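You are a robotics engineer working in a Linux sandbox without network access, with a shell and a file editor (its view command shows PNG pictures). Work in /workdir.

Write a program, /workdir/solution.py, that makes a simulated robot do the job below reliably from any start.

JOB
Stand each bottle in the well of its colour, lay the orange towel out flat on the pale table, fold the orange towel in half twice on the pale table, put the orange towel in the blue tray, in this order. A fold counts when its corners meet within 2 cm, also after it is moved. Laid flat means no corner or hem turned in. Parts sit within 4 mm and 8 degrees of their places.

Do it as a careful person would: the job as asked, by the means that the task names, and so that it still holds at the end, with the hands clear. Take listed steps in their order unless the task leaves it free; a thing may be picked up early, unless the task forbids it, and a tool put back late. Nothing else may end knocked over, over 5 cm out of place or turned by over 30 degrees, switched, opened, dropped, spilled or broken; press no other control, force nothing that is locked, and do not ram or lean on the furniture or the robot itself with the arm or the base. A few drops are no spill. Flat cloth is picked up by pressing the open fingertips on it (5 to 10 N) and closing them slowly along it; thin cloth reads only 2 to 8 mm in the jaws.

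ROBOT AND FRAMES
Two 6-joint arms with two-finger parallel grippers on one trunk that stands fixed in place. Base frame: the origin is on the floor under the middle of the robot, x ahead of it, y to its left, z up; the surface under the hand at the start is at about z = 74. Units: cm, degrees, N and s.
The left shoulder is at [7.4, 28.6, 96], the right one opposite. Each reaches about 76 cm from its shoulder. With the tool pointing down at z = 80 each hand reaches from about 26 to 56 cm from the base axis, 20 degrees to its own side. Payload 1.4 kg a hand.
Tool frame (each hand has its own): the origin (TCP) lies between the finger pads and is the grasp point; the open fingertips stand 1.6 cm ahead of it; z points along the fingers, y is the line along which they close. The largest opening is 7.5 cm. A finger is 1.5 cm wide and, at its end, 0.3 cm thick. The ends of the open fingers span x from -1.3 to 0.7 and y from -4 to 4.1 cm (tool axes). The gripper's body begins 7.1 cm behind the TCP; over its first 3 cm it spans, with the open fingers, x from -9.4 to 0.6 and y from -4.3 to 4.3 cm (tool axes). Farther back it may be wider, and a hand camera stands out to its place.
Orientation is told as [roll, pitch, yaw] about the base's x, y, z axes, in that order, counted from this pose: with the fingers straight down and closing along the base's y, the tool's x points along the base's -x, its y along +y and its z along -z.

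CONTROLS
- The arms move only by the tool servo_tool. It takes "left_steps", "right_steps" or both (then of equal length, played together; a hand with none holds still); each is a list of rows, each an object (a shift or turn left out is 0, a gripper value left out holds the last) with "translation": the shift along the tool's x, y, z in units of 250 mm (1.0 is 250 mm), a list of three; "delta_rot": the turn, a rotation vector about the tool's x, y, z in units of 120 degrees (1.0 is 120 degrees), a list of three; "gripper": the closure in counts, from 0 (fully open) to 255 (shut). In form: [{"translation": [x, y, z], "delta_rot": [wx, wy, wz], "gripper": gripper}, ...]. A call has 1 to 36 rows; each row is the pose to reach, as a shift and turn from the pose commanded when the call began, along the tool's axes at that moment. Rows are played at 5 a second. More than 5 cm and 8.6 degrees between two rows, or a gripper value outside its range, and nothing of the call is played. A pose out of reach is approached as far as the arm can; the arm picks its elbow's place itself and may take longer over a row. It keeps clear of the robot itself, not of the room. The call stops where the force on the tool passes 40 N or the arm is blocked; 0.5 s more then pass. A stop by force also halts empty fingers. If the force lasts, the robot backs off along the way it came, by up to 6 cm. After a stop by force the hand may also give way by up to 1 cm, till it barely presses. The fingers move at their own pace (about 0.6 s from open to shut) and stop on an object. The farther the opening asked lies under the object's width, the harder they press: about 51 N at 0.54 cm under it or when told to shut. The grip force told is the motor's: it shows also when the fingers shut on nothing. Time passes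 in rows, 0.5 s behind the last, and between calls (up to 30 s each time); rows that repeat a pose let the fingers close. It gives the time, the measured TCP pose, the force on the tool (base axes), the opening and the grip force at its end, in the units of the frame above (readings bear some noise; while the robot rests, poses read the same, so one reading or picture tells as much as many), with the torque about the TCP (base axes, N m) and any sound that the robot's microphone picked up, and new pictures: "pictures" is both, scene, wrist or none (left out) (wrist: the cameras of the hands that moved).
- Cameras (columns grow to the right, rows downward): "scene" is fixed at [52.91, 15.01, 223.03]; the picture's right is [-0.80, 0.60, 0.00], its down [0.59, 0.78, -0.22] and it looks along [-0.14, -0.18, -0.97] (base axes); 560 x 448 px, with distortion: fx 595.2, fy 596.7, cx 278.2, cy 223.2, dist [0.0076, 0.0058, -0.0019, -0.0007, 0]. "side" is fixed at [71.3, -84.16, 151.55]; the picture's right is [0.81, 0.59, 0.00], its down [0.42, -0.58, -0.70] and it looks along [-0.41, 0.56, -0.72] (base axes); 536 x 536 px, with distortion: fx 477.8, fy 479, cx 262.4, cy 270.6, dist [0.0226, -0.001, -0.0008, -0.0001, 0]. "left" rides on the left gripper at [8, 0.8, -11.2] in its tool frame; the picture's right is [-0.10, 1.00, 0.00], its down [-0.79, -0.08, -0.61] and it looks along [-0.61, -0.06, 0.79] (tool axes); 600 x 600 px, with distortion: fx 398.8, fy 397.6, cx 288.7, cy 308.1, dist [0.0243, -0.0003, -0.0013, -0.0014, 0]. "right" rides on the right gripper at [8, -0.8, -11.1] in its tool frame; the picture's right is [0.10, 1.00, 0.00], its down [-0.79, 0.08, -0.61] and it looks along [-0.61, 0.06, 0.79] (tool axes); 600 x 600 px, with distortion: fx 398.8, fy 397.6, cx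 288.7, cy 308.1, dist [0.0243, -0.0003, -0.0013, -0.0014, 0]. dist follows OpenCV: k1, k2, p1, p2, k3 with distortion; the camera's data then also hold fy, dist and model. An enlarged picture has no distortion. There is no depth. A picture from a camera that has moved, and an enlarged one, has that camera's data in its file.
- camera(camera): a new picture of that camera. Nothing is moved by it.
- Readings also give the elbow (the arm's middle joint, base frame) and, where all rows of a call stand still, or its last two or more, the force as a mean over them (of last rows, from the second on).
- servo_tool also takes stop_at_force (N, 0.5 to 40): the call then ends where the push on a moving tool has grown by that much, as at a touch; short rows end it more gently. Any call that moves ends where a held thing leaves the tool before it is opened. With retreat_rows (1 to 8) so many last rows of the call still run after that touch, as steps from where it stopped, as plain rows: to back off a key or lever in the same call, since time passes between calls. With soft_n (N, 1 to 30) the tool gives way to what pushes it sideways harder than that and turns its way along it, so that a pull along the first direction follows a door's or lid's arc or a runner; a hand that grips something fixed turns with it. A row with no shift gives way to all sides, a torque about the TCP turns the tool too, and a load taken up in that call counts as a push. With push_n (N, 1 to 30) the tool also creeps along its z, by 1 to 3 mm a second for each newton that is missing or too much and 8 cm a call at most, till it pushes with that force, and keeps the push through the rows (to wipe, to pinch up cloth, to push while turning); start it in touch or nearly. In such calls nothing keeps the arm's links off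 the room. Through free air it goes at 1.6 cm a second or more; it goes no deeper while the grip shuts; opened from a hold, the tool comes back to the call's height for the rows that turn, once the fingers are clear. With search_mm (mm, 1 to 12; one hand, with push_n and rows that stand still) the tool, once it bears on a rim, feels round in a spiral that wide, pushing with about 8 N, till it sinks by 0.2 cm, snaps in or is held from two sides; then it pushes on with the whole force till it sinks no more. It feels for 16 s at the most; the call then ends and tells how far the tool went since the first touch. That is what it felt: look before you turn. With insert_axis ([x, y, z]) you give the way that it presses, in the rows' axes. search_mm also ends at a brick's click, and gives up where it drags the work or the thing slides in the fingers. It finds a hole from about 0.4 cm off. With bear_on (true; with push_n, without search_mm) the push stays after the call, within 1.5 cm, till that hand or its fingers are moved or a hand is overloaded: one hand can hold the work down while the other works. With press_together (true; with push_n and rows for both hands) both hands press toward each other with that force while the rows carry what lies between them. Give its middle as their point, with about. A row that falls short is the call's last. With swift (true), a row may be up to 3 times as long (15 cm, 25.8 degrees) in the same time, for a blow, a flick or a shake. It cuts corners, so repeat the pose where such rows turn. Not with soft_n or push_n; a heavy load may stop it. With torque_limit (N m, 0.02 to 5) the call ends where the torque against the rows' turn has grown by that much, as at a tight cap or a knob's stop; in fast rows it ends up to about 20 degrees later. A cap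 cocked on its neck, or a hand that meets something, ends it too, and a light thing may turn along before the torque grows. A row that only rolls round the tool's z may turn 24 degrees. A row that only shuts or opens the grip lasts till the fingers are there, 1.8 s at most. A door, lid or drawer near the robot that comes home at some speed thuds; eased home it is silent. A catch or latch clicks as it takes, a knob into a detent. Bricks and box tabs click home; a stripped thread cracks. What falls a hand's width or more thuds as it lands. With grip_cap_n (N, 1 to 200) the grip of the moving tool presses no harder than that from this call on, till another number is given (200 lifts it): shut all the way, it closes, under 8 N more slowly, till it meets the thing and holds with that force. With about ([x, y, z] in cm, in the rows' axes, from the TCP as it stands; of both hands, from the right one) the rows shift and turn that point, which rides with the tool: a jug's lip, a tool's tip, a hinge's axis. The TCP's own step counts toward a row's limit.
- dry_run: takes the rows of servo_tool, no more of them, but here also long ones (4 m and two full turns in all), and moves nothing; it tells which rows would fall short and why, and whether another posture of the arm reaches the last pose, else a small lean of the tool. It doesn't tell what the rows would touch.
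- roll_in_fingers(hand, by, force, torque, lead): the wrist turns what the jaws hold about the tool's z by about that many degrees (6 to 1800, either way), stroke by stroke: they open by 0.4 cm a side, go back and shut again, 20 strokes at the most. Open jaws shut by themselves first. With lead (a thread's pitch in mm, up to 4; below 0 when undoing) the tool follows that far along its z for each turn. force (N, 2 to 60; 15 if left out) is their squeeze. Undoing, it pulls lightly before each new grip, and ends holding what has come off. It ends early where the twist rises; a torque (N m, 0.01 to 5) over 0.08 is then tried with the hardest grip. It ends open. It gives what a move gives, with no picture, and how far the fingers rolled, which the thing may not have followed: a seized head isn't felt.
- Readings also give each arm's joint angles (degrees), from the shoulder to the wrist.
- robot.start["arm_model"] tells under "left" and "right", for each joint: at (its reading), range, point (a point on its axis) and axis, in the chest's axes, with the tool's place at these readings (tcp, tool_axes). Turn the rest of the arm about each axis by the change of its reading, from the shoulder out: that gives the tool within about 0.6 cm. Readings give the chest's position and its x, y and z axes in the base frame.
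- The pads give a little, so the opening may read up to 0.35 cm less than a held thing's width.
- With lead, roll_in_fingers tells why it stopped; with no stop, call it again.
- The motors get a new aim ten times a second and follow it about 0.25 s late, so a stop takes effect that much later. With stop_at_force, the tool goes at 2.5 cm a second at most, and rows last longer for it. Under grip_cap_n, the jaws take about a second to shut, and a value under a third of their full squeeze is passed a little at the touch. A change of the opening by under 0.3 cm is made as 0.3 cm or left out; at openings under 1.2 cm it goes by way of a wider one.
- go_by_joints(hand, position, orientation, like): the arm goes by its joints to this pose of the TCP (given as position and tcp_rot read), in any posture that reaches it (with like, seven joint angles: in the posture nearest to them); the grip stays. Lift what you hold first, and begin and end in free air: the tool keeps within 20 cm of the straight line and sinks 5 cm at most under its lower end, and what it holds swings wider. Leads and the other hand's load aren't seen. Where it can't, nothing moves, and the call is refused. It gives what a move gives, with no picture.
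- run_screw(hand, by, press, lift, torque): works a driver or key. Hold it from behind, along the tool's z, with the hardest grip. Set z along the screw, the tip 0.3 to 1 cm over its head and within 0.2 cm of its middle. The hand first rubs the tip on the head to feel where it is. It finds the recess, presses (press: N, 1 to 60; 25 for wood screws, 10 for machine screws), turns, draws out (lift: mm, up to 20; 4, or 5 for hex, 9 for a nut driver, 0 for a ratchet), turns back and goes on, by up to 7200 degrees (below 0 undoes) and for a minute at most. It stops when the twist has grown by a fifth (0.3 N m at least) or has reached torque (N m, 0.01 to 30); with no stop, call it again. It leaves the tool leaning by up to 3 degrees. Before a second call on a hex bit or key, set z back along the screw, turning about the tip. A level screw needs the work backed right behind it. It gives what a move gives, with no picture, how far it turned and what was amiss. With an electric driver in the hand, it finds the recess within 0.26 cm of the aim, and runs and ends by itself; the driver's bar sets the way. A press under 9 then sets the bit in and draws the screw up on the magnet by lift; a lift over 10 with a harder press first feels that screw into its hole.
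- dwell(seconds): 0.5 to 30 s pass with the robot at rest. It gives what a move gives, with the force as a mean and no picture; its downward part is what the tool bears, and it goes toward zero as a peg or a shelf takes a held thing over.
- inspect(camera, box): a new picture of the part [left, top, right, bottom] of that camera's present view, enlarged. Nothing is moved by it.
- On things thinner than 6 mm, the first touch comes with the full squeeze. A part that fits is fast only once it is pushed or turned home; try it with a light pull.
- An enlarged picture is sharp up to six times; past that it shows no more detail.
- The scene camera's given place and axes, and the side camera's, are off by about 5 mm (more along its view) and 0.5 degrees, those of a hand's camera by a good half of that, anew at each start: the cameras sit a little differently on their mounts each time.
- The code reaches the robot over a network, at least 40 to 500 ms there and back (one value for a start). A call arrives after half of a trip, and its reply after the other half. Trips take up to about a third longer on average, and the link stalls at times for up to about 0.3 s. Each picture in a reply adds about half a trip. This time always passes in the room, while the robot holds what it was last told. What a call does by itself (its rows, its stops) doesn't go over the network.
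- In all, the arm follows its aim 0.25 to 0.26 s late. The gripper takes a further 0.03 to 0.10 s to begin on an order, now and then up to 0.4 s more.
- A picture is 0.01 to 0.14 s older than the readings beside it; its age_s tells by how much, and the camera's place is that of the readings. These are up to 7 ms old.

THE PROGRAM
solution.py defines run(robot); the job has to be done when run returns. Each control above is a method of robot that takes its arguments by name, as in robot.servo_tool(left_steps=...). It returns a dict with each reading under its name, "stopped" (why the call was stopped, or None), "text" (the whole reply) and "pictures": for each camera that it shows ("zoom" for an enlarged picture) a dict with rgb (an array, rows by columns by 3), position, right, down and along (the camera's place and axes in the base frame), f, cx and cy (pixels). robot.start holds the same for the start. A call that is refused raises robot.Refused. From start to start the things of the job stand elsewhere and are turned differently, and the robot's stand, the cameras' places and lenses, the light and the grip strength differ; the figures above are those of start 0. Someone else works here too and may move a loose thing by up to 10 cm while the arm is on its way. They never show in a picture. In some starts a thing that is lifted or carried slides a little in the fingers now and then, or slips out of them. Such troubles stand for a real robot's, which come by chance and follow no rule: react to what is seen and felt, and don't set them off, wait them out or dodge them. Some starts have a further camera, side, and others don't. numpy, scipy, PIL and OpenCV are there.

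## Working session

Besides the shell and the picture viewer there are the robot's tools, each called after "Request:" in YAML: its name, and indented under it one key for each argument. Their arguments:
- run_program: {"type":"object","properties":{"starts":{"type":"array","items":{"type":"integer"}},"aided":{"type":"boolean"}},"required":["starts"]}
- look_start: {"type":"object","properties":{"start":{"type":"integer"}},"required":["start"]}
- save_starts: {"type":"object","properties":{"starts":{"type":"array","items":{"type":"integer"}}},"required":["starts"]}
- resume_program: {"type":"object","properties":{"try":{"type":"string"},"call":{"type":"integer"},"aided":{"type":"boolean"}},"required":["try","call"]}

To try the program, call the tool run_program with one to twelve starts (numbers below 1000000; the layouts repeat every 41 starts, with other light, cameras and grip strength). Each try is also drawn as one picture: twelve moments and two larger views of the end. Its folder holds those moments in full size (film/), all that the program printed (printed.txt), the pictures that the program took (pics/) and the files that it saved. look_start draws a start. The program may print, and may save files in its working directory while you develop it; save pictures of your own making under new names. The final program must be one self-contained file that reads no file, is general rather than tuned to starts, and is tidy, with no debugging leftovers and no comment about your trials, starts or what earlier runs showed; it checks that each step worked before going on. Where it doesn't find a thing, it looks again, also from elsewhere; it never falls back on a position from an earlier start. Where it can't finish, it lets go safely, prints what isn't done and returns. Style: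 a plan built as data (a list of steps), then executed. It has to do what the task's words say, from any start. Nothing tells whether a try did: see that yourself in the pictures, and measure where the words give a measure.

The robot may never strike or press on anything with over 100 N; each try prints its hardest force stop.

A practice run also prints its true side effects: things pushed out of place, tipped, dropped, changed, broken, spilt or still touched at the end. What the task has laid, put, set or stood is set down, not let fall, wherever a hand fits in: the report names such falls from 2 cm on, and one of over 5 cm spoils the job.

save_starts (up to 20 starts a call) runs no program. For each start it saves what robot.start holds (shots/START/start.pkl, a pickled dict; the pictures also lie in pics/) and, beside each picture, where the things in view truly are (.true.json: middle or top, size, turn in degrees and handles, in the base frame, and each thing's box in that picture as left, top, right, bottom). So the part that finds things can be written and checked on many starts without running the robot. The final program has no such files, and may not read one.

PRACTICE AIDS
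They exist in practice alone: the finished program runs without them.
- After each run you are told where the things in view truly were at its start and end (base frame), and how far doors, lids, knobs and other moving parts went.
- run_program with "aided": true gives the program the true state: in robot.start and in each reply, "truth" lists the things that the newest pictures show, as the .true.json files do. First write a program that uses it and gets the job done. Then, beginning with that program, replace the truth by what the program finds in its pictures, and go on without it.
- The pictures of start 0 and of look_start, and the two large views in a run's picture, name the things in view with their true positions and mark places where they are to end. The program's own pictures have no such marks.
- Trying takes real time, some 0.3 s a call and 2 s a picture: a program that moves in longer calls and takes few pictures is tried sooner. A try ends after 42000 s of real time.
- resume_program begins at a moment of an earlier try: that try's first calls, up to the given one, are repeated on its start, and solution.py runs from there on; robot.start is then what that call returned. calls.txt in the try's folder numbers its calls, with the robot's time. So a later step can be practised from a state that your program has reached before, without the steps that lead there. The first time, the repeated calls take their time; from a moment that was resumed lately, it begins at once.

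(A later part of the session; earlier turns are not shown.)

```bash
cd /workdir && cat > /tmp/e.py <<'E'
import sys;sys.path.insert(0,'/workdir/dev')
from ed import *
F='p8_towel'
sub(F,"np.arange(2.0, need + 2)","np.arange(3.0, need + 2)")
fn(F,'corner_pairs','')
fn(F,'is_short_edge','''
def open_edge(outline):
    """The left and right end of a short edge that lies open toward the robot, if there is one."""
    if area_within(outline.points) < 0.6 * TOWEL_LENGTH * TOWEL_WIDTH:
        return None
    for left, right in itertools.permutations(find_corners(outline), 2):
        facing = bearing(left.point - right.point) - 90
        if (abs(norm(left.point - right.point) - TOWEL_WIDTH + 0.8) < 1.8 and abs(facing) < 45
                and all(corner.flaw < 6 and abs(wrapped(bearing(corner.inward) - facing + 45 * side)) < 20
                        for corner, side in ((left, 1), (right, -1)))):
            return left.point, right.point
    return None
''')
fn(F,'tip_pinches','''
def tip_pinches(outline, tip, depth):
    """Pinches at a tip of the towel, and beside it in case it lies against something."""
    for steps in (0, 10, -10, 20, -20):
        loop = np.roll(outline.points, -norm(outline.points - tip).argmin() - steps, 0)
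        inward = unit(np.cross(UP, loop[10] - loop[-10]))
        yield Pinch(loop[0] + depth * inward + 1.4 * UP, bearing(inward), 6.2, 8.0 if depth < 6.2 else 3.0)
''')
fn(F,'plan_tip','')
fn(F,'take_tip','''
def take_tip(rig, room, lane, hand, tips, depth=4.3):
    """Pinch up the first of these tips that a hand can reach; gives its yaw to the cloth."""
    later = Pose(placed(lane, [15, 12 * HANDS[hand], 10]), lane.R @ turn("z", -18 * HANDS[hand]))
    for tip in tips:
        for pinch in tip_pinches(room.towel, tip, depth + 0.5 * (room.misses % 3)):
            then = {hand: joined(later, inverted(frame(pinch.anchor, pinch.inward)))}
            cost, poses = plan_pinches(rig, {hand: pinch}, room.obstacles(), 12, then)
            dbg("tip", hand, pinch.anchor, round(pinch.inward), cost)  #dbg
            if np.isfinite(cost):
                hover(rig, poses, room.obstacles(), pinch.opening)
                room.misses += 1
                pinch_cloth(rig, {hand: pinch}, poses)
                room.misses -= 1
                return {hand: yaw_to_cloth(pinch, poses[hand])}
    raise Trouble(f"no tip of the towel is in reach of the {hand} hand")


def add_hand(rig, room, lane, hand, spot, within):
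    """While the other hand holds the towel, let this one pinch up the tip that lies near a spot."""
    for attempt in range(3):
        rig.set_jaws([hand], 5.0)
        raise_hands(rig, room.obstacles(), [hand])
        clear_view(rig, spot + circle(12), room.obstacles(), [hand])
        room.towel = find_towel(rig.look_around(spot + 12 * lane.R[:, 0], 26), partial(behind_arms, rig))
        dbg_side(rig)  #dbg
        corners = sorted(find_corners(room.towel),
                         key=lambda corner: norm(corner.point - spot) + np.sqrt(min(corner.flaw, 25)))
        tips = [corner.point for corner in corners[:2] if norm(corner.point - spot) < within]
        try:
            return take_tip(rig, room, lane, hand, tips)
        except Trouble:
            dbg("added hand:", sys.exc_info()[1])  #dbg
            check_hold(rig, [opposite(hand)])
    raise Trouble(f"the {hand} hand got no hold of a corner")


def stretch(rig, room, yaws, line, height, splay):
    """Lift the towel over a line and draw it taut between the hands; gives the span for that."""
    over, slack = partial(station, yaws, line, 0), max(0.85 * hand_span(rig), 19)
    carry(rig, [over(rise, slack, splay, 60) for rise in (24, height)], room.obstacles())
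    carry(rig, [over(height, 52, splay, 60)], room.obstacles(), stop_at_force=7)
    dbg("span", slack, hand_span(rig))  #dbg
    dbg_side(rig, 32)  #dbg
    return hand_span(rig) - 0.7
''')
fn(F,'take_tips','''
def take_diagonal(rig, room, lane):
    """Hang the towel from one tip, and take what hangs lowest with the other hand.

    The first pinch has both fingertips on the cloth, so that it takes the top layer alone.
    """
    obstacles, rim = room.obstacles(), room.towel.points[::30]
    corners = sorted(find_corners(room.towel),
                     key=lambda corner: corner.point[0] / 6 + np.sqrt(min(corner.flaw, 16)))
    make_way(rig, "left", obstacles)
    yaws = take_tip(rig, room, lane, "right",
                    [corner.point for corner in corners] + list(rim[rim[:, 0].argsort()]), 7.2)
    over = partial(station, yaws, lane)
    carry(rig, [over(2, 54, -12, 0, 60)], obstacles, speed=16, rest=4)
    carry(rig, [over(16, 44, 2, 0, 60)], obstacles, speed=8)
    carry(rig, [over(38, 18, 26, 0, 60)], obstacles, speed=16)
    return {**yaws, **add_hand(rig, room, lane, "left", placed(lane, [4, 5, 0]), 22)}


def take_short_edge(rig, room, lane):
    """Held by its diagonal, the towel lets two corners hang: lay these down and take the left one."""
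    yaws, aslant = take_diagonal(rig, room, lane), Pose(placed(lane, [26, 13, 0]), lane.R @ turn("z", 15))
    span = stretch(rig, room, yaws, Pose(placed(aslant, [-18, -23, 0]), aslant.R), 36, -45)
    over = partial(station, yaws, Pose(placed(aslant, [0, -span / 2, 0]), aslant.R))
    carry(rig, [over(ahead, height, span, -45, 60) for ahead, height in ((-22, 29), (-10, 21), (0, 10))],
          room.obstacles(), speed=9)
    spot = placed(aslant, [-19, -13.5, 0])
    return {**yaws, **add_hand(rig, room, lane, "right", spot, 14)}


def lay_away(rig, obstacles, over, span, length, path):
    """Set the free end of so long a hanging cloth down near the robot, and go on by a path.

    The end has to touch down slowly and at a flat angle, or its hem gets tucked under.
    """
    carry(rig, [over(1.5, length + 0.7, span, 0, 60)], obstacles, speed=12, rest=4)
    dbg_side(rig)  #dbg
    for speed, places in ((6, [(3, length - 0.3), (18, length - 7.3)]), (15, path)):
        carry(rig, [over(*place, span, 0, 60) for place in places], obstacles, speed=speed)
''')
fn(F,'shake_out','''
def shake_out(rig, room, lane, yaws, span):
    """Lay the hanging towel away from the robot, so that its free end lies open."""
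    lay_away(rig, room.obstacles(), partial(station, yaws, lane), span, TOWEL_LENGTH,
             [(26, 28), (33, 17), (37, 5)])
    let_go(rig, dict.fromkeys(yaws, -lane.R[:, 0]), room.obstacles())
''')
fn(F,'taut_span','''
def taut_span(width, holds, grip):
    return width + holds["left"][1] - holds["right"][1] + 0.3 + 0.03 * grip.splay


def lift_edge(rig, room, lane, corners, grip, length):
    """Lift so long a cloth by the corners of its near edge; gives the hands' yaws, holds and span."""
    yaws, holds = take_edge(rig, room, corners, grip, lane, -grip.splay)
    width = TOWEL_WIDTH if grip.layers == 1 else norm(corners[0] - corners[1])
    over, span = partial(station, yaws, edge_between(*corners)), taut_span(width, holds, grip)
    carry(rig, [over(4, 9, span, -grip.splay, 30), over(8, 0.62 * length, span, -grip.splay / 2, 45)],
          room.obstacles(), speed=16)
    return yaws, holds, span
''')
sub(F,'''def draw_out(rig, room, lane, line, yaws, holds):
    """Lift the held short edge, set the free end down far away, and draw the towel back."""''','''def draw_out(rig, room, lane, yaws, span):
    """Set the hanging towel's free end down far away, and draw the rest back to the robot."""''')
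sub(F,"    span = taut_span(TOWEL_WIDTH, holds, SINGLE)\n    reach","    reach")
sub(F,'''[over(line, 4, 9, span, -SPLAY, 30), over(line, 8, 28, span, -20, 45),
                over(lane, 26''','''[over(lane, 26''')
fn(F,'flatten_towel','''
def flatten_towel(rig, room):
    """Hanging free opens one end of the towel, so it is laid out one way and then the other."""
    lane, edge = plan_lane(room.obstacles())[1], open_edge(room.towel)
    lay_out, room.shaken = draw_out if edge and room.shaken else shake_out, False
    if edge:
        yaws, _, span = lift_edge(rig, room, lane, edge, SINGLE, TOWEL_LENGTH)
    else:
        yaws = take_short_edge(rig, room, lane)
        span = min(stretch(rig, room, yaws, Pose(placed(lane, [12, 0, 0]), lane.R), 42, -15), TOWEL_WIDTH)
    lay_out(rig, room, lane, yaws, span)
    room.shaken = lay_out is shake_out
    survey_towel(rig, room)
''')
sub(F,"def fold_towel(rig, room, fold):",'''def lay_double(rig, room, grip, length, paths, depth, aside):
    """Lift the towel by its near edge, lay half of it away from the robot, and the rest back over that."""
    sheet, obstacles, thick = fit_sheet(room.towel), room.obstacles(), grip.layers * LAYER
    lane, width = plan_lane(obstacles)[1], sheet.sides[2] + 0.3
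    yaws, holds, span = lift_edge(rig, room, lane, sheet.corners[:2], grip, length)
    over = partial(station, yaws)
    lay_away(rig, obstacles, partial(over, lane), span, length, paths[0])
    back = Pose(placed(lane, [48, 0, 0]), lane.R @ turn("z", 180))
    hem = find_far_edge(glance(rig, back, thick), back, width)
    dbg("hem", hem.p, bearing(-hem.R[:, 0]), local(lane, hem.p), holds)  #dbg
    dbg_side(rig)  #dbg
    ends = placed(hem, [[-2.9, -aside - side * width / 2, 0] for side in HANDS.values()])
    carry(rig, [over(edge_between(*ends), ahead, height, span, -share * grip.splay, 25)
                for ahead, height, share in paths[1]], obstacles, speed=10)
    # The crease rolls on by half of the way that the hands go.
    behind = find_crease(glance(rig, back, 2 * thick), hem, width, (depth, depth))
    ends += np.clip(0 * behind, -2, 3)[:, None] * hem.R[:, 0]
    carry(rig, [over(edge_between(*ends), 0, 1 + 2 * thick, span, -grip.splay, 15)], obstacles, speed=5)
    dbg_hold(rig, True)  #dbg
    let_go(rig, {hand: hem.R @ heading(-side * grip.splay) for hand, side in HANDS.items()},
           obstacles, (0.7, 1.8))
    survey_towel(rig, room, 2 * thick)


Z1 = dict(grip=SINGLE, length=TOWEL_LENGTH, depth=23.1, aside=-0.8,
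          paths=([(26, 28), (33, 19.5)], [(18, 18, 0), (9, 15.5, 0.3), (4.3, 10, 0.7), (2, 3.5, 1)]))
Z2 = dict(grip=Grip(2, 4.2, SPLAY, 7.0), length=TOWEL_WIDTH, depth=15.6, aside=0.0,
          paths=([(24, 13)], [(11, 11.5, 0.3), (5, 8.5, 0.7), (2, 4.5, 1)]))


def fold_towel(rig, room, fold):''')
sub(F,"itertools.product((-92, -80), (18.5, 15.5), [(-7.5, 10.5), (-7.5, 7.5)])","itertools.product((92, 80), (18.5, 15.5), [(7.5, 10.5), (7.5, 7.5)])")
sub('p9_job','partial(fold_towel, fold=FIRST_FOLD)','partial(lay_double, **Z1)')
sub('p9_job','way = placed(lane, [10, 0, 0]) - tips.mean(0) if drop > 10 else 0','way = placed(lane, [30, 0, 0]) - tips.mean(0) if drop > 20 else 0')
sub('p9_job','if drop > 10 and','if drop > 20 and')
E
python3 /tmp/e.py && python3 - <<'E'
s=open('/workdir/dev/w1.py').read()
a=s.index("    def tips():");b=s.index("    room.towel=sheet(Pose(placed(lane,[24")
s=s[:a]+'''    def diamond(p,f): return sheet(frame(placed(lane,p)+7*heading(bearing(lane.R[:,0])+f),bearing(lane.R[:,0])+f+45),10,10)
    seq=iter([diamond([4+s%4*4,5-s%3*2,0],-25),diamond([8+s%2*4,-5,0],5)])
    sol.find_towel=lambda *a:next(seq,room.towel);S['spans']=iter([47,26])
    do('shake',lambda:flatten_towel(rig,room));room.shaken=False;seq=iter([])
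'''+s[b:]
s=s.replace("sol.carry=lambda *a,**k:None if 'stop_at_force' in k and S['two'] else _carry(*a,**k)",'''def carry2(rig,st,ob,**k):
    if 'stop_at_force' in k:
        t,f=st[0];m=(t['left'].p+t['right'].p)/2;sp=next(S['spans']);st=[({h:Pose(m+unit(p.p-m)*sp/2,p.R) for h,p in t.items()},f)]
    _carry(rig,st,ob,**k)
sol.carry=carry2''')
s=s.replace("lambda:fold_towel(rig,room,FIRST_FOLD)","lambda:lay_double(rig,room,**Z1)").replace("44 if w==TOWEL_WIDTH else 30","44 if w==TOWEL_WIDTH else 39 if near.R[0,0]<0 else 30")
s=s.replace("do('fold2',lambda:fold_towel(rig,room,SECOND_FOLD))","do('fold2',lambda:fold_towel(rig,room,SECOND_FOLD));do('z2',lambda:lay_double(rig,room,**Z2))")
open('/workdir/dev/w1.py','w').write(s)
E
python3 dev/build.py tt && time dev/w.sh
```

```text
2390 lines
3 0 gap 4.1 [ 23.8 -16.5] -4.0 [('turn', 'the halved towel cannot be turned where it lies')] 296s sim 9s cpu
23 0 gap 5.5 [ 23.8 -19.5] -4.0 [('turn', 'the halved towel cannot be turned where it lies')] 280s sim 12s cpu
24 4.5 gap 4.7 [ 23. -19.] 0.0 [('turn', 'the halved towel cannot be turned where it lies')] 299s sim 11s cpu
real	2m20.422s
user	4m29.575s
sys	0m5.202s
```

```bash
cd /workdir && cat > /tmp/e.py <<'E'
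import sys;sys.path.insert(0,'/workdir/dev')
from ed import *
sub('p8_towel',"[(7.5, 10.5), (7.5, 7.5)])","[(7.5, 10.5), (4, 10.5)])")
sub('p8_towel',"width, (depth, depth))\n","width, (depth, depth))[::-1]\n")
sub('p9_job',"lies_flat, 4)","lies_flat, 5)")
E
python3 /tmp/e.py; cat > src/tt.py <<'E'
PICS=True
def run(robot):
    _take_truth(robot.start);rig=Rig(robot);room=Room();tries=Counter()
    calibrate(rig);save_cal(rig)
    survey_bench(rig,room);survey_towel(rig,room)
    steps=towel_steps()
    if round(robot.start['right_position'][0]*100)%2:
        steps=steps[:4]+[steps[4]._replace(act=partial(lay_double,**Z2),attempts=1)]
    for s in steps:
        if not carry_out(rig,room,s._replace(needs=None,attempts=1) if s.needs else s,tries) and s is not steps[0]: break
    print(list(tries.values()))
E
python3 dev/build.py tt && python3 dev/w1.py 3 23 24
```

```text
2395 lines
3 0 gap 4.1 [ 23.8 -16.5] -4.0 [] 313s sim 7s cpu
23 0 gap 5.5 [ 23.8 -19.5] -4.0 [('turn', 'the halved towel cannot be turned where it lies')] 280s sim 8s cpu
24 4.5 gap 4.7 [ 23. -19.] 0.0 [] 317s sim 7s cpu
```

Request:
run_program:
  starts: [0,1,3,4,5,6,8,9,10,11]
  aided: true

```text
start 0: the program ran to its end; ended at 426 s after 222 calls; force stops 0; side effects: none; picture: runs/056_start0/film.png
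truly, at the start (base frame, cm): white bottle holder middle [39.1, 22.4, 76.3], turned -88.0 degrees; green treatment bottle middle [20.4, 13.5, 75.4], turned 95.0 degrees; blue treatment bottle middle [32.5, 32.6, 78.9], turned 27.0 degrees; yellow treatment bottle middle [28.9, 11.7, 78.9], turned -88.0 degrees; purple treatment bottle middle [28.6, 22.1, 78.9], turned -88.0 degrees; red treatment bottle middle [20.2, 16.4, 75.4], turned -82.0 degrees; orange towel middle [33.4, -22.4, 76.4], its own corners [[42.5, -24.1, 74.3], [39.5, -13.2, 74.3], [32.8, -9.0, 74.3], [20.2, -30.2, 74.5]], 28% lying open; pale table top [50.0, -29.2, 74.0], turned 90.0 degrees; towel tray top [32.7, -45.9, 74.4], turned -67.0 degrees; small project board middle [34.1, 22.2, 74.4], turned -88.0 degrees; blue tray middle [32.7, -45.9, 75.7], turned -67.0 degrees
truly, at the end (base frame, cm): white bottle holder middle [39.1, 22.4, 76.3], turned -88.0 degrees; green treatment bottle middle [20.4, 13.5, 75.4], turned 95.0 degrees; blue treatment bottle middle [32.5, 32.6, 78.9], turned 27.0 degrees; yellow treatment bottle middle [28.9, 11.7, 78.9], turned -88.0 degrees; purple treatment bottle middle [28.6, 22.1, 78.9], turned -88.0 degrees; red treatment bottle middle [20.2, 16.4, 75.4], turned -82.0 degrees; orange towel middle [47.5, -13.2, 74.8], its own corners [[56.0, 10.7, 74.8], [28.4, 1.5, 74.5], [44.3, -19.4, 74.3], [52.3, -21.4, 76.1]], 64% lying open; pale table top [50.0, -29.2, 74.0], turned 90.0 degrees; towel tray top [32.7, -45.9, 74.4], turned -67.0 degrees; blue tray middle [32.7, -45.9, 75.7], turned -67.0 degrees; small project board middle [34.1, 22.2, 74.4], turned -88.0 degrees
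lay the towel out flat: the right hand got no hold of a corner
lay the towel out flat: the right hand got no hold of a corner
lay the towel out flat: the right hand got no hold of a corner
lay the towel out flat: the right hand got no hold of a corner
lay the towel out flat: the right hand got no hold of a corner
[5]

start 1: the program ran to its end; ended at 231 s after 118 calls; force stops 0; side effects: none; picture: runs/056_start1/film.png
truly, at the start (base frame, cm): white bottle holder middle [42.2, 18.8, 76.3], turned 99.0 degrees; green treatment bottle middle [22.5, 14.3, 75.4], turned -95.0 degrees; blue treatment bottle middle [33.1, 31.7, 78.9], turned -95.0 degrees; yellow treatment bottle middle [32.4, 14.5, 78.9], turned 77.0 degrees; purple treatment bottle middle [23.4, 23.0, 75.4], turned -79.0 degrees; red treatment bottle middle [32.7, 26.5, 78.9], turned -95.0 degrees; orange towel middle [45.4, -12.2, 76.6], its own corners [[54.3, -11.2, 74.3], [49.4, -0.2, 74.3], [42.5, 0.2, 75.2], [36.4, -21.6, 74.3]], 23% lying open; pale table top [55.0, -29.2, 74.0], turned 90.0 degrees; towel tray top [41.8, -51.8, 74.4], turned -81.0 degrees; small project board middle [37.7, 20.8, 74.4], turned -95.0 degrees
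truly, at the end (base frame, cm): white bottle holder middle [42.2, 18.8, 76.3], turned 99.0 degrees; green treatment bottle middle [22.5, 14.3, 75.4], turned -95.0 degrees; blue treatment bottle middle [33.1, 31.7, 78.9], turned -95.0 degrees; yellow treatment bottle middle [32.4, 14.5, 78.9], turned 77.0 degrees; purple treatment bottle middle [23.4, 23.0, 75.4], turned -79.0 degrees; red treatment bottle middle [32.7, 26.5, 78.9], turned -95.0 degrees; orange towel middle [38.4, -20.1, 75.2], its own corners [[34.5, -27.7, 74.3], [28.4, -26.8, 74.3], [44.5, -6.9, 75.2], [57.4, -16.6, 74.4]], 47% lying open; pale table top [55.0, -29.2, 74.0], turned 90.0 degrees; towel tray top [41.8, -51.8, 74.4], turned -81.0 degrees; blue tray middle [41.8, -51.8, 75.7], turned -81.0 degrees
fold the towel in half: the left hand holds no cloth
[2, 1]

start 3: the program ran to its end; ended at 56 s after 52 calls; force stops 0; side effects: none; picture: runs/056_start3/film.png
truly, at the start (base frame, cm): white bottle holder middle [40.6, 24.0, 76.3], turned -78.0 degrees; green treatment bottle middle [36.4, 7.2, 78.9], turned 128.0 degrees; blue treatment bottle middle [28.3, 33.6, 75.4], turned -8.0 degrees; yellow treatment bottle middle [28.9, 14.8, 78.9], turned 100.0 degrees; purple treatment bottle middle [42.7, 7.7, 78.9], turned 132.0 degrees; red treatment bottle middle [30.5, 21.4, 78.9], turned -98.0 degrees; orange towel middle [38.9, -24.3, 76.2], its own corners [[48.3, -25.7, 74.3], [42.6, -15.4, 74.3], [36.8, -11.0, 74.3], [25.9, -32.5, 74.5]], 29% lying open; pale table top [55.0, -34.3, 74.0], turned 90.0 degrees; towel tray top [47.6, -54.4, 74.4], turned -116.0 degrees; small project board middle [35.2, 15.5, 74.4], turned -98.0 degrees; blue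 tray middle [47.6, -54.4, 75.7], turned -116.0 degrees
truly, at the end (base frame, cm): white bottle holder middle [40.6, 24.0, 76.3], turned -78.0 degrees; green treatment bottle middle [36.4, 7.2, 78.9], turned 128.0 degrees; blue treatment bottle middle [28.3, 33.6, 75.4], turned -8.0 degrees; yellow treatment bottle middle [28.9, 14.8, 78.9], turned 100.0 degrees; purple treatment bottle middle [42.7, 7.7, 78.9], turned 132.0 degrees; red treatment bottle middle [30.5, 21.4, 78.9], turned -98.0 degrees; orange towel middle [38.9, -24.3, 76.2], its own corners [[48.3, -25.7, 74.3], [42.6, -15.4, 74.3], [36.8, -11.0, 74.3], [25.9, -32.5, 74.5]], 29% lying open; pale table top [55.0, -34.3, 74.0], turned 90.0 degrees; towel tray top [47.6, -54.4, 74.4], turned -116.0 degrees; blue tray middle [47.6, -54.4, 75.7], turned -116.0 degrees
lay the towel out flat: stopped in row 15 (left hand): the arm was blocked (forearm on something outside); the commanded pose is now the measured one
lay the towel out flat: stopped in row 3 (left hand): the arm was blocked; the commanded pose is now the measured one
lay the towel out flat: stopped in row 3 (left hand): the arm was blocked (forearm on something outside); the commanded pose is now the measured one
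lay the towel out flat: stopped in row 3 (left hand): the arm was blocked; the commanded pose is now the measured one
lay the towel out flat: stopped in row 2 (left hand): the arm was blocked (forearm on something outside); the commanded pose is now the measured one
lay the towel out flat: stopped in row 3 (left hand): the arm was blocked; the commanded pose is now the measured one
lay the towel out flat: stopped in row 2 (left hand): the arm was blocked (forearm on something outside); the commanded pose is now the measured one
lay the towel out flat: stopped in row 3 (left hand): the arm was blocked; the commanded pose is now the measured one
lay the towel out flat: stopped in row 3 (left hand): the arm was blocked (forearm on something outside); the commanded pose is now the measured one
[5]

start 4: the program ran to its end; ended at 383 s after 212 calls; force stops 0; side effects: none; picture: runs/056_start4/film.png
truly, at the start (base frame, cm): white bottle holder middle [44.4, 22.1, 76.3], turned -88.0 degrees; green treatment bottle middle [30.7, 33.8, 78.9], turned -176.0 degrees; blue treatment bottle middle [37.3, 33.7, 78.9], turned 178.0 degrees; yellow treatment bottle middle [25.8, 12.1, 75.4], turned -90.0 degrees; purple treatment bottle middle [25.0, 21.0, 75.4], turned -89.0 degrees; red treatment bottle middle [38.7, 18.8, 78.9], turned 2.0 degrees; orange towel middle [48.8, -18.5, 76.2], its own corners [[57.8, -18.0, 74.3], [49.9, -8.6, 74.3], [44.1, -5.4, 75.5], [37.6, -28.9, 74.5]], 30% lying open; pale table top [55.0, -29.2, 74.0], turned 90.0 degrees; towel tray top [39.5, -53.4, 74.4], turned -112.0 degrees; small project board middle [39.4, 22.0, 74.4], turned -88.0 degrees
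truly, at the end (base frame, cm): white bottle holder middle [44.4, 22.1, 76.3], turned -88.0 degrees; green treatment bottle middle [30.7, 33.8, 78.9], turned -176.0 degrees; blue treatment bottle middle [37.3, 33.7, 78.9], turned 178.0 degrees; yellow treatment bottle middle [25.8, 12.1, 75.4], turned -90.0 degrees; purple treatment bottle middle [25.0, 21.0, 75.4], turned -89.0 degrees; red treatment bottle middle [38.7, 18.8, 78.9], turned 2.0 degrees; orange towel middle [38.9, -12.2, 75.6], its own corners [[35.7, -23.3, 74.3], [35.4, -19.9, 76.5], [34.4, -22.3, 79.4], [36.9, -22.9, 74.3]], 25% lying open; pale table top [55.0, -29.2, 74.0], turned 90.0 degrees; towel tray top [39.5, -53.4, 74.4], turned -112.0 degrees; blue tray middle [39.5, -53.4, 75.7], turned -112.0 degrees; small project board middle [39.4, 22.0, 74.4], turned -88.0 degrees
[3, 1, 1, 1]

start 5: the program ran to its end; ended at 355 s after 167 calls; force stops 0; side effects: towel tray was pushed out of place; picture: runs/056_start5/film.png
truly, at the start (base frame, cm): white bottle holder middle [46.7, 17.2, 76.3], turned 84.0 degrees; green treatment bottle middle [37.3, 15.7, 78.9], turned -4.0 degrees; blue treatment bottle middle [29.0, 34.2, 78.9], turned 99.0 degrees; yellow treatment bottle middle [23.8, 18.9, 75.4], turned 87.0 degrees; purple treatment bottle middle [32.3, 5.8, 75.4], turned 1.0 degrees; red treatment bottle middle [22.9, 27.0, 75.4], turned -88.0 degrees; orange towel middle [43.9, -14.3, 76.3], its own corners [[53.4, -16.0, 74.3], [47.9, -5.4, 74.3], [41.7, -1.5, 74.3], [32.6, -25.2, 74.4]], 29% lying open; pale table top [55.0, -29.2, 74.0], turned 90.0 degrees; towel tray top [40.7, -42.1, 74.4], turned -84.0 degrees; small project board middle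 [38.2, 22.9, 74.4], turned -89.0 degrees; blue tray middle [40.7, -42.1, 75.7], turned -84.0 degrees
truly, at the end (base frame, cm): white bottle holder middle [46.7, 17.2, 76.3], turned 84.0 degrees; green treatment bottle middle [37.3, 15.7, 78.9], turned -4.0 degrees; blue treatment bottle middle [29.0, 34.2, 78.9], turned 99.0 degrees; yellow treatment bottle middle [23.8, 18.9, 75.4], turned 87.0 degrees; purple treatment bottle middle [32.3, 5.8, 75.4], turned 1.0 degrees; red treatment bottle middle [22.9, 27.0, 75.4], turned -88.0 degrees; orange towel middle [61.7, -26.9, 76.0], its own corners [[45.0, -18.8, 74.3], [49.5, -16.8, 75.0], [61.4, -30.6, 77.8], [63.4, -37.5, 74.7]], 29% lying open; pale table top [55.0, -29.2, 74.0], turned 90.0 degrees; towel tray top [41.4, -49.9, 74.4], turned -86.0 degrees; blue tray middle [41.4, -49.9, 75.7], turned -86.0 degrees
lay the towel out flat: out of reach
lay the towel out flat: the orange towel is not in sight
lay the towel out flat: the orange towel is not in sight
lay the towel out flat: the left hand got no hold of a corner
[1, 5]

start 6: the program ran to its end; ended at 554 s after 302 calls; force stops 0; side effects: none; picture: runs/056_start6/film.png
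truly, at the start (base frame, cm): white bottle holder middle [46.3, 24.2, 76.3], turned 96.0 degrees; green treatment bottle middle [36.6, 36.8, 78.9], turned 87.0 degrees; blue treatment bottle middle [36.1, 49.4, 75.5], turned 172.0 degrees; yellow treatment bottle middle [35.8, 21.3, 78.9], turned -87.0 degrees; purple treatment bottle middle [44.2, 42.6, 78.9], turned 178.0 degrees; red treatment bottle middle [37.2, 43.8, 78.9], turned -112.0 degrees; orange towel middle [46.3, -8.6, 76.3], its own corners [[55.5, -7.9, 74.3], [47.2, 1.2, 74.3], [38.4, 1.6, 78.1], [38.9, -21.4, 74.4]], 27% lying open; pale table top [55.0, -19.2, 74.0], turned 90.0 degrees; towel tray top [45.7, -39.9, 74.4], turned -110.0 degrees; small project board middle [40.7, 32.0, 74.4], turned -87.0 degrees; blue tray middle [45.7, -39.9, 75.7], turned -110.0 degrees
truly, at the end (base frame, cm): white bottle holder middle [46.3, 24.2, 76.3], turned 96.0 degrees; green treatment bottle middle [36.6, 36.8, 78.9], turned 87.0 degrees; blue treatment bottle middle [36.1, 49.4, 75.5], turned 172.0 degrees; yellow treatment bottle middle [35.8, 21.3, 78.9], turned -87.0 degrees; purple treatment bottle middle [44.2, 42.6, 78.9], turned 178.0 degrees; red treatment bottle middle [37.2, 43.8, 78.9], turned -112.0 degrees; orange towel middle [48.9, -40.2, 75.6], its own corners [[61.5, -37.9, 75.1], [62.1, -37.9, 75.6], [61.1, -40.3, 77.5], [61.2, -38.8, 74.7]], 27% lying open; pale table top [55.0, -19.2, 74.0], turned 90.0 degrees; towel tray top [47.2, -39.5, 74.4], turned -113.0 degrees; blue tray middle [47.2, -39.5, 75.7], turned -113.0 degrees; small project board middle [40.7, 32.0, 74.4], turned -87.0 degrees; folded teal t-shirt middle [37.9, -81.9, 76.9], turned -89.0 degrees;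 folded teal t-shirt middle [39.6, -81.4, 74.9], turned -91.0 degrees
[1, 4, 1, 1, 1, 1, 1]

start 8: the program ran to its end; ended at 364 s after 219 calls; force stops 0; side effects: towel tray was pushed out of place; picture: runs/056_start8/film.png
truly, at the start (base frame, cm): white bottle holder middle [43.4, 14.4, 76.3], turned -99.0 degrees; green treatment bottle middle [36.2, 22.9, 78.9], turned 105.0 degrees; blue treatment bottle middle [37.6, 31.4, 78.9], turned -88.0 degrees; yellow treatment bottle middle [29.0, 16.8, 78.9], turned -7.0 degrees; purple treatment bottle middle [23.5, 23.7, 75.4], turned 92.0 degrees; red treatment bottle middle [35.4, 15.6, 78.9], turned -86.0 degrees; orange towel middle [44.4, -10.0, 76.3], its own corners [[53.4, -10.1, 74.3], [48.8, 0.3, 74.3], [39.0, 0.8, 79.1], [34.8, -20.7, 74.4]], 28% lying open; pale table top [55.0, -29.2, 74.0], turned 90.0 degrees; towel tray top [39.1, -41.8, 74.4], turned -73.0 degrees; small project board middle [37.0, 21.6, 74.4], turned -96.0 degrees; blue tray middle [39.1, -41.8, 75.7], turned -73.0 degrees
truly, at the end (base frame, cm): white bottle holder middle [43.4, 14.4, 76.3], turned -99.0 degrees; green treatment bottle middle [36.2, 22.9, 78.9], turned 105.0 degrees; blue treatment bottle middle [37.6, 31.4, 78.9], turned -88.0 degrees; yellow treatment bottle middle [29.0, 16.8, 78.9], turned -7.0 degrees; purple treatment bottle middle [23.5, 23.7, 75.4], turned 92.0 degrees; red treatment bottle middle [35.4, 15.6, 78.9], turned -86.0 degrees; orange towel middle [42.1, -18.1, 74.7], its own corners [[56.1, -28.0, 74.3], [26.5, -27.2, 74.3], [27.5, -27.9, 74.7], [56.6, -28.4, 75.4]], 49% lying open; pale table top [55.0, -29.2, 74.0], turned 90.0 degrees;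 towel tray top [42.3, -53.0, 74.4], turned -72.0 degrees; blue tray middle [42.3, -53.0, 75.7], turned -72.0 degrees; small project board middle [37.0, 21.6, 74.4], turned -96.0 degrees
lay the towel out flat: the left hand got no hold of a corner
lay the towel out flat: the right hand got no hold of a corner
[2, 4, 1, 1]

start 9: the program ran to its end; ended at 347 s after 184 calls; force stops 0; side effects: none; picture: runs/056_start9/film.png
truly, at the start (base frame, cm): white bottle holder middle [39.9, 16.7, 76.3], turned -88.0 degrees; green treatment bottle middle [29.6, 11.1, 78.9], turned -88.0 degrees; blue treatment bottle middle [25.7, 20.1, 78.9], turned -21.0 degrees; yellow treatment bottle middle [30.8, 3.9, 78.9], turned 156.0 degrees; purple treatment bottle middle [31.0, 19.9, 78.9], turned 99.0 degrees; red treatment bottle middle [20.6, 8.6, 75.4], turned 91.0 degrees; orange towel middle [32.2, -23.2, 76.2], its own corners [[41.1, -23.7, 74.3], [34.7, -13.2, 74.3], [26.4, -10.9, 77.2], [22.1, -33.0, 74.3]], 29% lying open; pale table top [50.0, -34.3, 74.0], turned 90.0 degrees; towel tray top [37.1, -58.0, 74.4], turned -65.0 degrees; small project board middle [34.9, 16.5, 74.4], turned -88.0 degrees; blue tray middle [37.1, -58.0, 75.7], turned -65.0 degrees
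truly, at the end (base frame, cm): white bottle holder middle [39.9, 16.7, 76.3], turned -88.0 degrees; green treatment bottle middle [29.6, 11.1, 78.9], turned -88.0 degrees; blue treatment bottle middle [25.7, 20.1, 78.9], turned -21.0 degrees; yellow treatment bottle middle [30.8, 3.9, 78.9], turned 156.0 degrees; purple treatment bottle middle [31.0, 19.9, 78.9], turned 99.0 degrees; red treatment bottle middle [20.6, 8.6, 75.4], turned 91.0 degrees; orange towel middle [61.0, -27.3, 75.4], its own corners [[49.2, -34.2, 74.7], [49.9, -43.4, 77.0], [49.9, -25.2, 75.3], [66.2, -3.5, 74.3]], 42% lying open; pale table top [50.0, -34.3, 74.0], turned 90.0 degrees; towel tray top [37.1, -58.0, 74.4], turned -65.0 degrees; blue tray middle [37.1, -58.0, 75.7], turned -65.0 degrees; small project board middle [34.9, 16.5, 74.4], turned -88.0 degrees
lay the towel out flat: the left hand got no hold of a corner
lay the towel out flat: the left hand got no hold of a corner
lay the towel out flat: the left hand got no hold of a corner
lay the towel out flat: the right hand got no hold of a corner
[5]

start 10: the program ran to its end; ended at 398 s after 211 calls; force stops 0; side effects: none; picture: runs/056_start10/film.png
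truly, at the start (base frame, cm): white bottle holder middle [45.3, 24.2, 76.3], turned -90.0 degrees; green treatment bottle middle [37.9, 16.4, 78.9], turned -61.0 degrees; blue treatment bottle middle [33.8, 26.9, 78.9], turned -10.0 degrees; yellow treatment bottle middle [26.3, 10.6, 75.5], turned 97.0 degrees; purple treatment bottle middle [26.3, 31.7, 75.4], turned -89.0 degrees; red treatment bottle middle [39.5, 25.5, 78.9], turned -164.0 degrees; orange towel middle [37.0, -18.4, 76.3], its own corners [[46.6, -17.7, 74.3], [39.5, -7.4, 74.3], [29.9, -6.1, 77.4], [27.7, -29.0, 74.5]], 30% lying open; pale table top [55.0, -29.2, 74.0], turned 90.0 degrees; towel tray top [43.9, -53.8, 74.4], turned -79.0 degrees; small project board middle [40.3, 24.2, 74.4], turned -90.0 degrees; blue tray middle [43.9, -53.8, 75.7], turned -79.0 degrees
truly, at the end (base frame, cm): white bottle holder middle [45.3, 24.2, 76.3], turned -90.0 degrees; green treatment bottle middle [37.9, 16.4, 78.9], turned -61.0 degrees; blue treatment bottle middle [33.8, 26.9, 78.9], turned -10.0 degrees; yellow treatment bottle middle [26.3, 10.6, 75.5], turned 97.0 degrees; purple treatment bottle middle [26.3, 31.7, 75.4], turned -89.0 degrees; red treatment bottle middle [39.5, 25.5, 78.9], turned -164.0 degrees; orange towel middle [42.3, -13.4, 74.8], its own corners [[27.5, -20.6, 74.9], [55.6, -23.9, 75.7], [55.3, -24.1, 74.3], [26.0, -20.7, 74.4]], 47% lying open; pale table top [55.0, -29.2, 74.0], turned 90.0 degrees; towel tray top [43.9, -53.8, 74.4], turned -79.0 degrees; blue tray middle [43.9, -53.8, 75.7], turned -79.0 degrees; small project board middle [40.3, 24.2, 74.4], turned -90.0 degrees
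lay the towel out flat: the orange towel is not in sight
lay the towel out flat: the right hand got no hold of a corner
lay the towel out flat: the orange towel is not in sight
[5, 1, 1]

start 11: the program ran to its end; ended at 227 s after 130 calls; force stops 0; side effects: none; picture: runs/056_start11/film.png
truly, at the start (base frame, cm): white bottle holder middle [42.6, 19.4, 76.3], turned -87.0 degrees; green treatment bottle middle [28.9, 15.6, 78.9], turned -141.0 degrees; blue treatment bottle middle [31.6, 30.8, 78.9], turned 25.0 degrees; yellow treatment bottle middle [32.7, 8.4, 78.9], turned -87.0 degrees; purple treatment bottle middle [36.7, 17.8, 78.9], turned 15.0 degrees; red treatment bottle middle [30.2, 23.9, 78.9], turned 21.0 degrees; orange towel middle [38.7, -17.5, 76.5], its own corners [[47.2, -16.7, 74.3], [39.1, -7.1, 74.3], [38.0, -8.1, 76.3], [30.3, -28.1, 74.3]], 23% lying open; pale table top [55.0, -29.2, 74.0], turned 90.0 degrees; towel tray top [48.2, -51.1, 74.4], turned -78.0 degrees; small project board middle [37.6, 19.1, 74.4], turned -87.0 degrees
truly, at the end (base frame, cm): white bottle holder middle [42.6, 19.4, 76.3], turned -87.0 degrees; green treatment bottle middle [28.9, 15.6, 78.9], turned -141.0 degrees; blue treatment bottle middle [31.6, 30.8, 78.9], turned 25.0 degrees; yellow treatment bottle middle [32.7, 8.4, 78.9], turned -87.0 degrees; purple treatment bottle middle [36.7, 17.8, 78.9], turned 15.0 degrees; red treatment bottle middle [30.2, 23.9, 78.9], turned 21.0 degrees; orange towel middle [43.4, -18.0, 74.7], its own corners [[33.3, -31.7, 74.3], [34.6, -2.0, 74.4], [33.5, -3.6, 74.4], [33.8, -32.6, 75.6]], 49% lying open; pale table top [55.0, -29.2, 74.0], turned 90.0 degrees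; towel tray top [48.2, -51.1, 74.4], turned -78.0 degrees; blue tray middle [48.2, -51.1, 75.7], turned -78.0 degrees; small project board middle [37.6, 19.1, 74.4], turned -87.0 degrees
[2, 1]
```

```bash
cd /workdir && cat > dev/x6.py <<'E'
# x6.py RUNNO starts cols size: every tip pinch (arrow), true corners (numbers), hands (squares); and the result
import sys,os,re,glob;sys.path.insert(0,'/workdir/dev');os.chdir('/tmp')
from v import *
from sol import *
I=[];N=[];nums=lambda s:np.array(re.findall(r'-?\d+\.?\d*',s),float)
for s in sys.argv[2].split(','):
    s,*rng=s.split(':');lo,hi=map(int,rng) if rng else (0,9999)
    r=sys.argv[1]+'_start'+s;V=[v for v in views(r) if v.name=='scene'];log=open('/workdir/runs/'+r+'/log.txt').read()
    tips=[(int(m[1]),m[2],nums(m[3])) for m in re.finditer(r'\[(\d+) \d+s\] tip (\w)\w+ (.*\d)\n',log)]
    spans=[(int(m[1]),m[2]) for m in re.finditer(r'\[(\d+) \d+s\] span \S+ (\d+)',log)]
    a=int(re.search(r'\[(\d+) \d+s\] STEP lay',log)[1]);b=re.search(r'\[(\d+) \d+s\] STEP fold',log);b=int(b[1]) if b else 9999
    skip={int(m[1]) for m in re.finditer(r'\[(\d+) \d+s\] tray',log)}
    V=[v for v in V if max(a,lo)<=v.n<=min(b,hi) and v.n not in skip]
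    for v,nx in zip(V,[w.n for w in V[1:]]+[V[-1].n+3]):
        g=Grid.around(np.array([45,-17,74]),32,.2);im=np.ascontiguousarray(v.from_above(v.rgb,g,74.6)[::-1,::-1])
        px=lambda p:(int((-17+32-p[1])*5),int((45+32-p[0])*5))
        for k,c in enumerate(v.truth['orange towel']['own_corners']): cv2.circle(im,px(c),3,(0,255,255),1);cv2.putText(im,str(k),px(c),0,.45,(0,0,200),1)
        for n,h,t in tips:
            if v.n<=n<nx: cv2.arrowedLine(im,px(t[:3]-6.2*heading(t[3])),px(t),(255,255,255),1,tipLength=.25)
        I.append(im);N.append(s+':%d '%v.n+' '.join('s'+x for n,x in spans if v.n<=n<nx))
montage(I,int(sys.argv[3]),'/workdir/viz/a.jpg',N,int(sys.argv[4]));print(len(I))
E
python3 dev/x6.py 056 0,1,4,9 8 245
```

```text
62
```

View /workdir/viz/a.jpg

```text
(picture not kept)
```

```bash
cd /workdir
python3 - <<'E'
s=open('/workdir/dev/x6.py').read()
s=s.replace("        g=Grid","        c0=np.array(v.truth['orange towel']['own_corners'])\n        if I and norm(c0-last).max()<.3: continue\n        last=c0\n        g=Grid")
open('/workdir/dev/x6.py','w').write(s)
E
python3 dev/x6.py 056 5,6,8,10,11 9 215
```

```text
53
```

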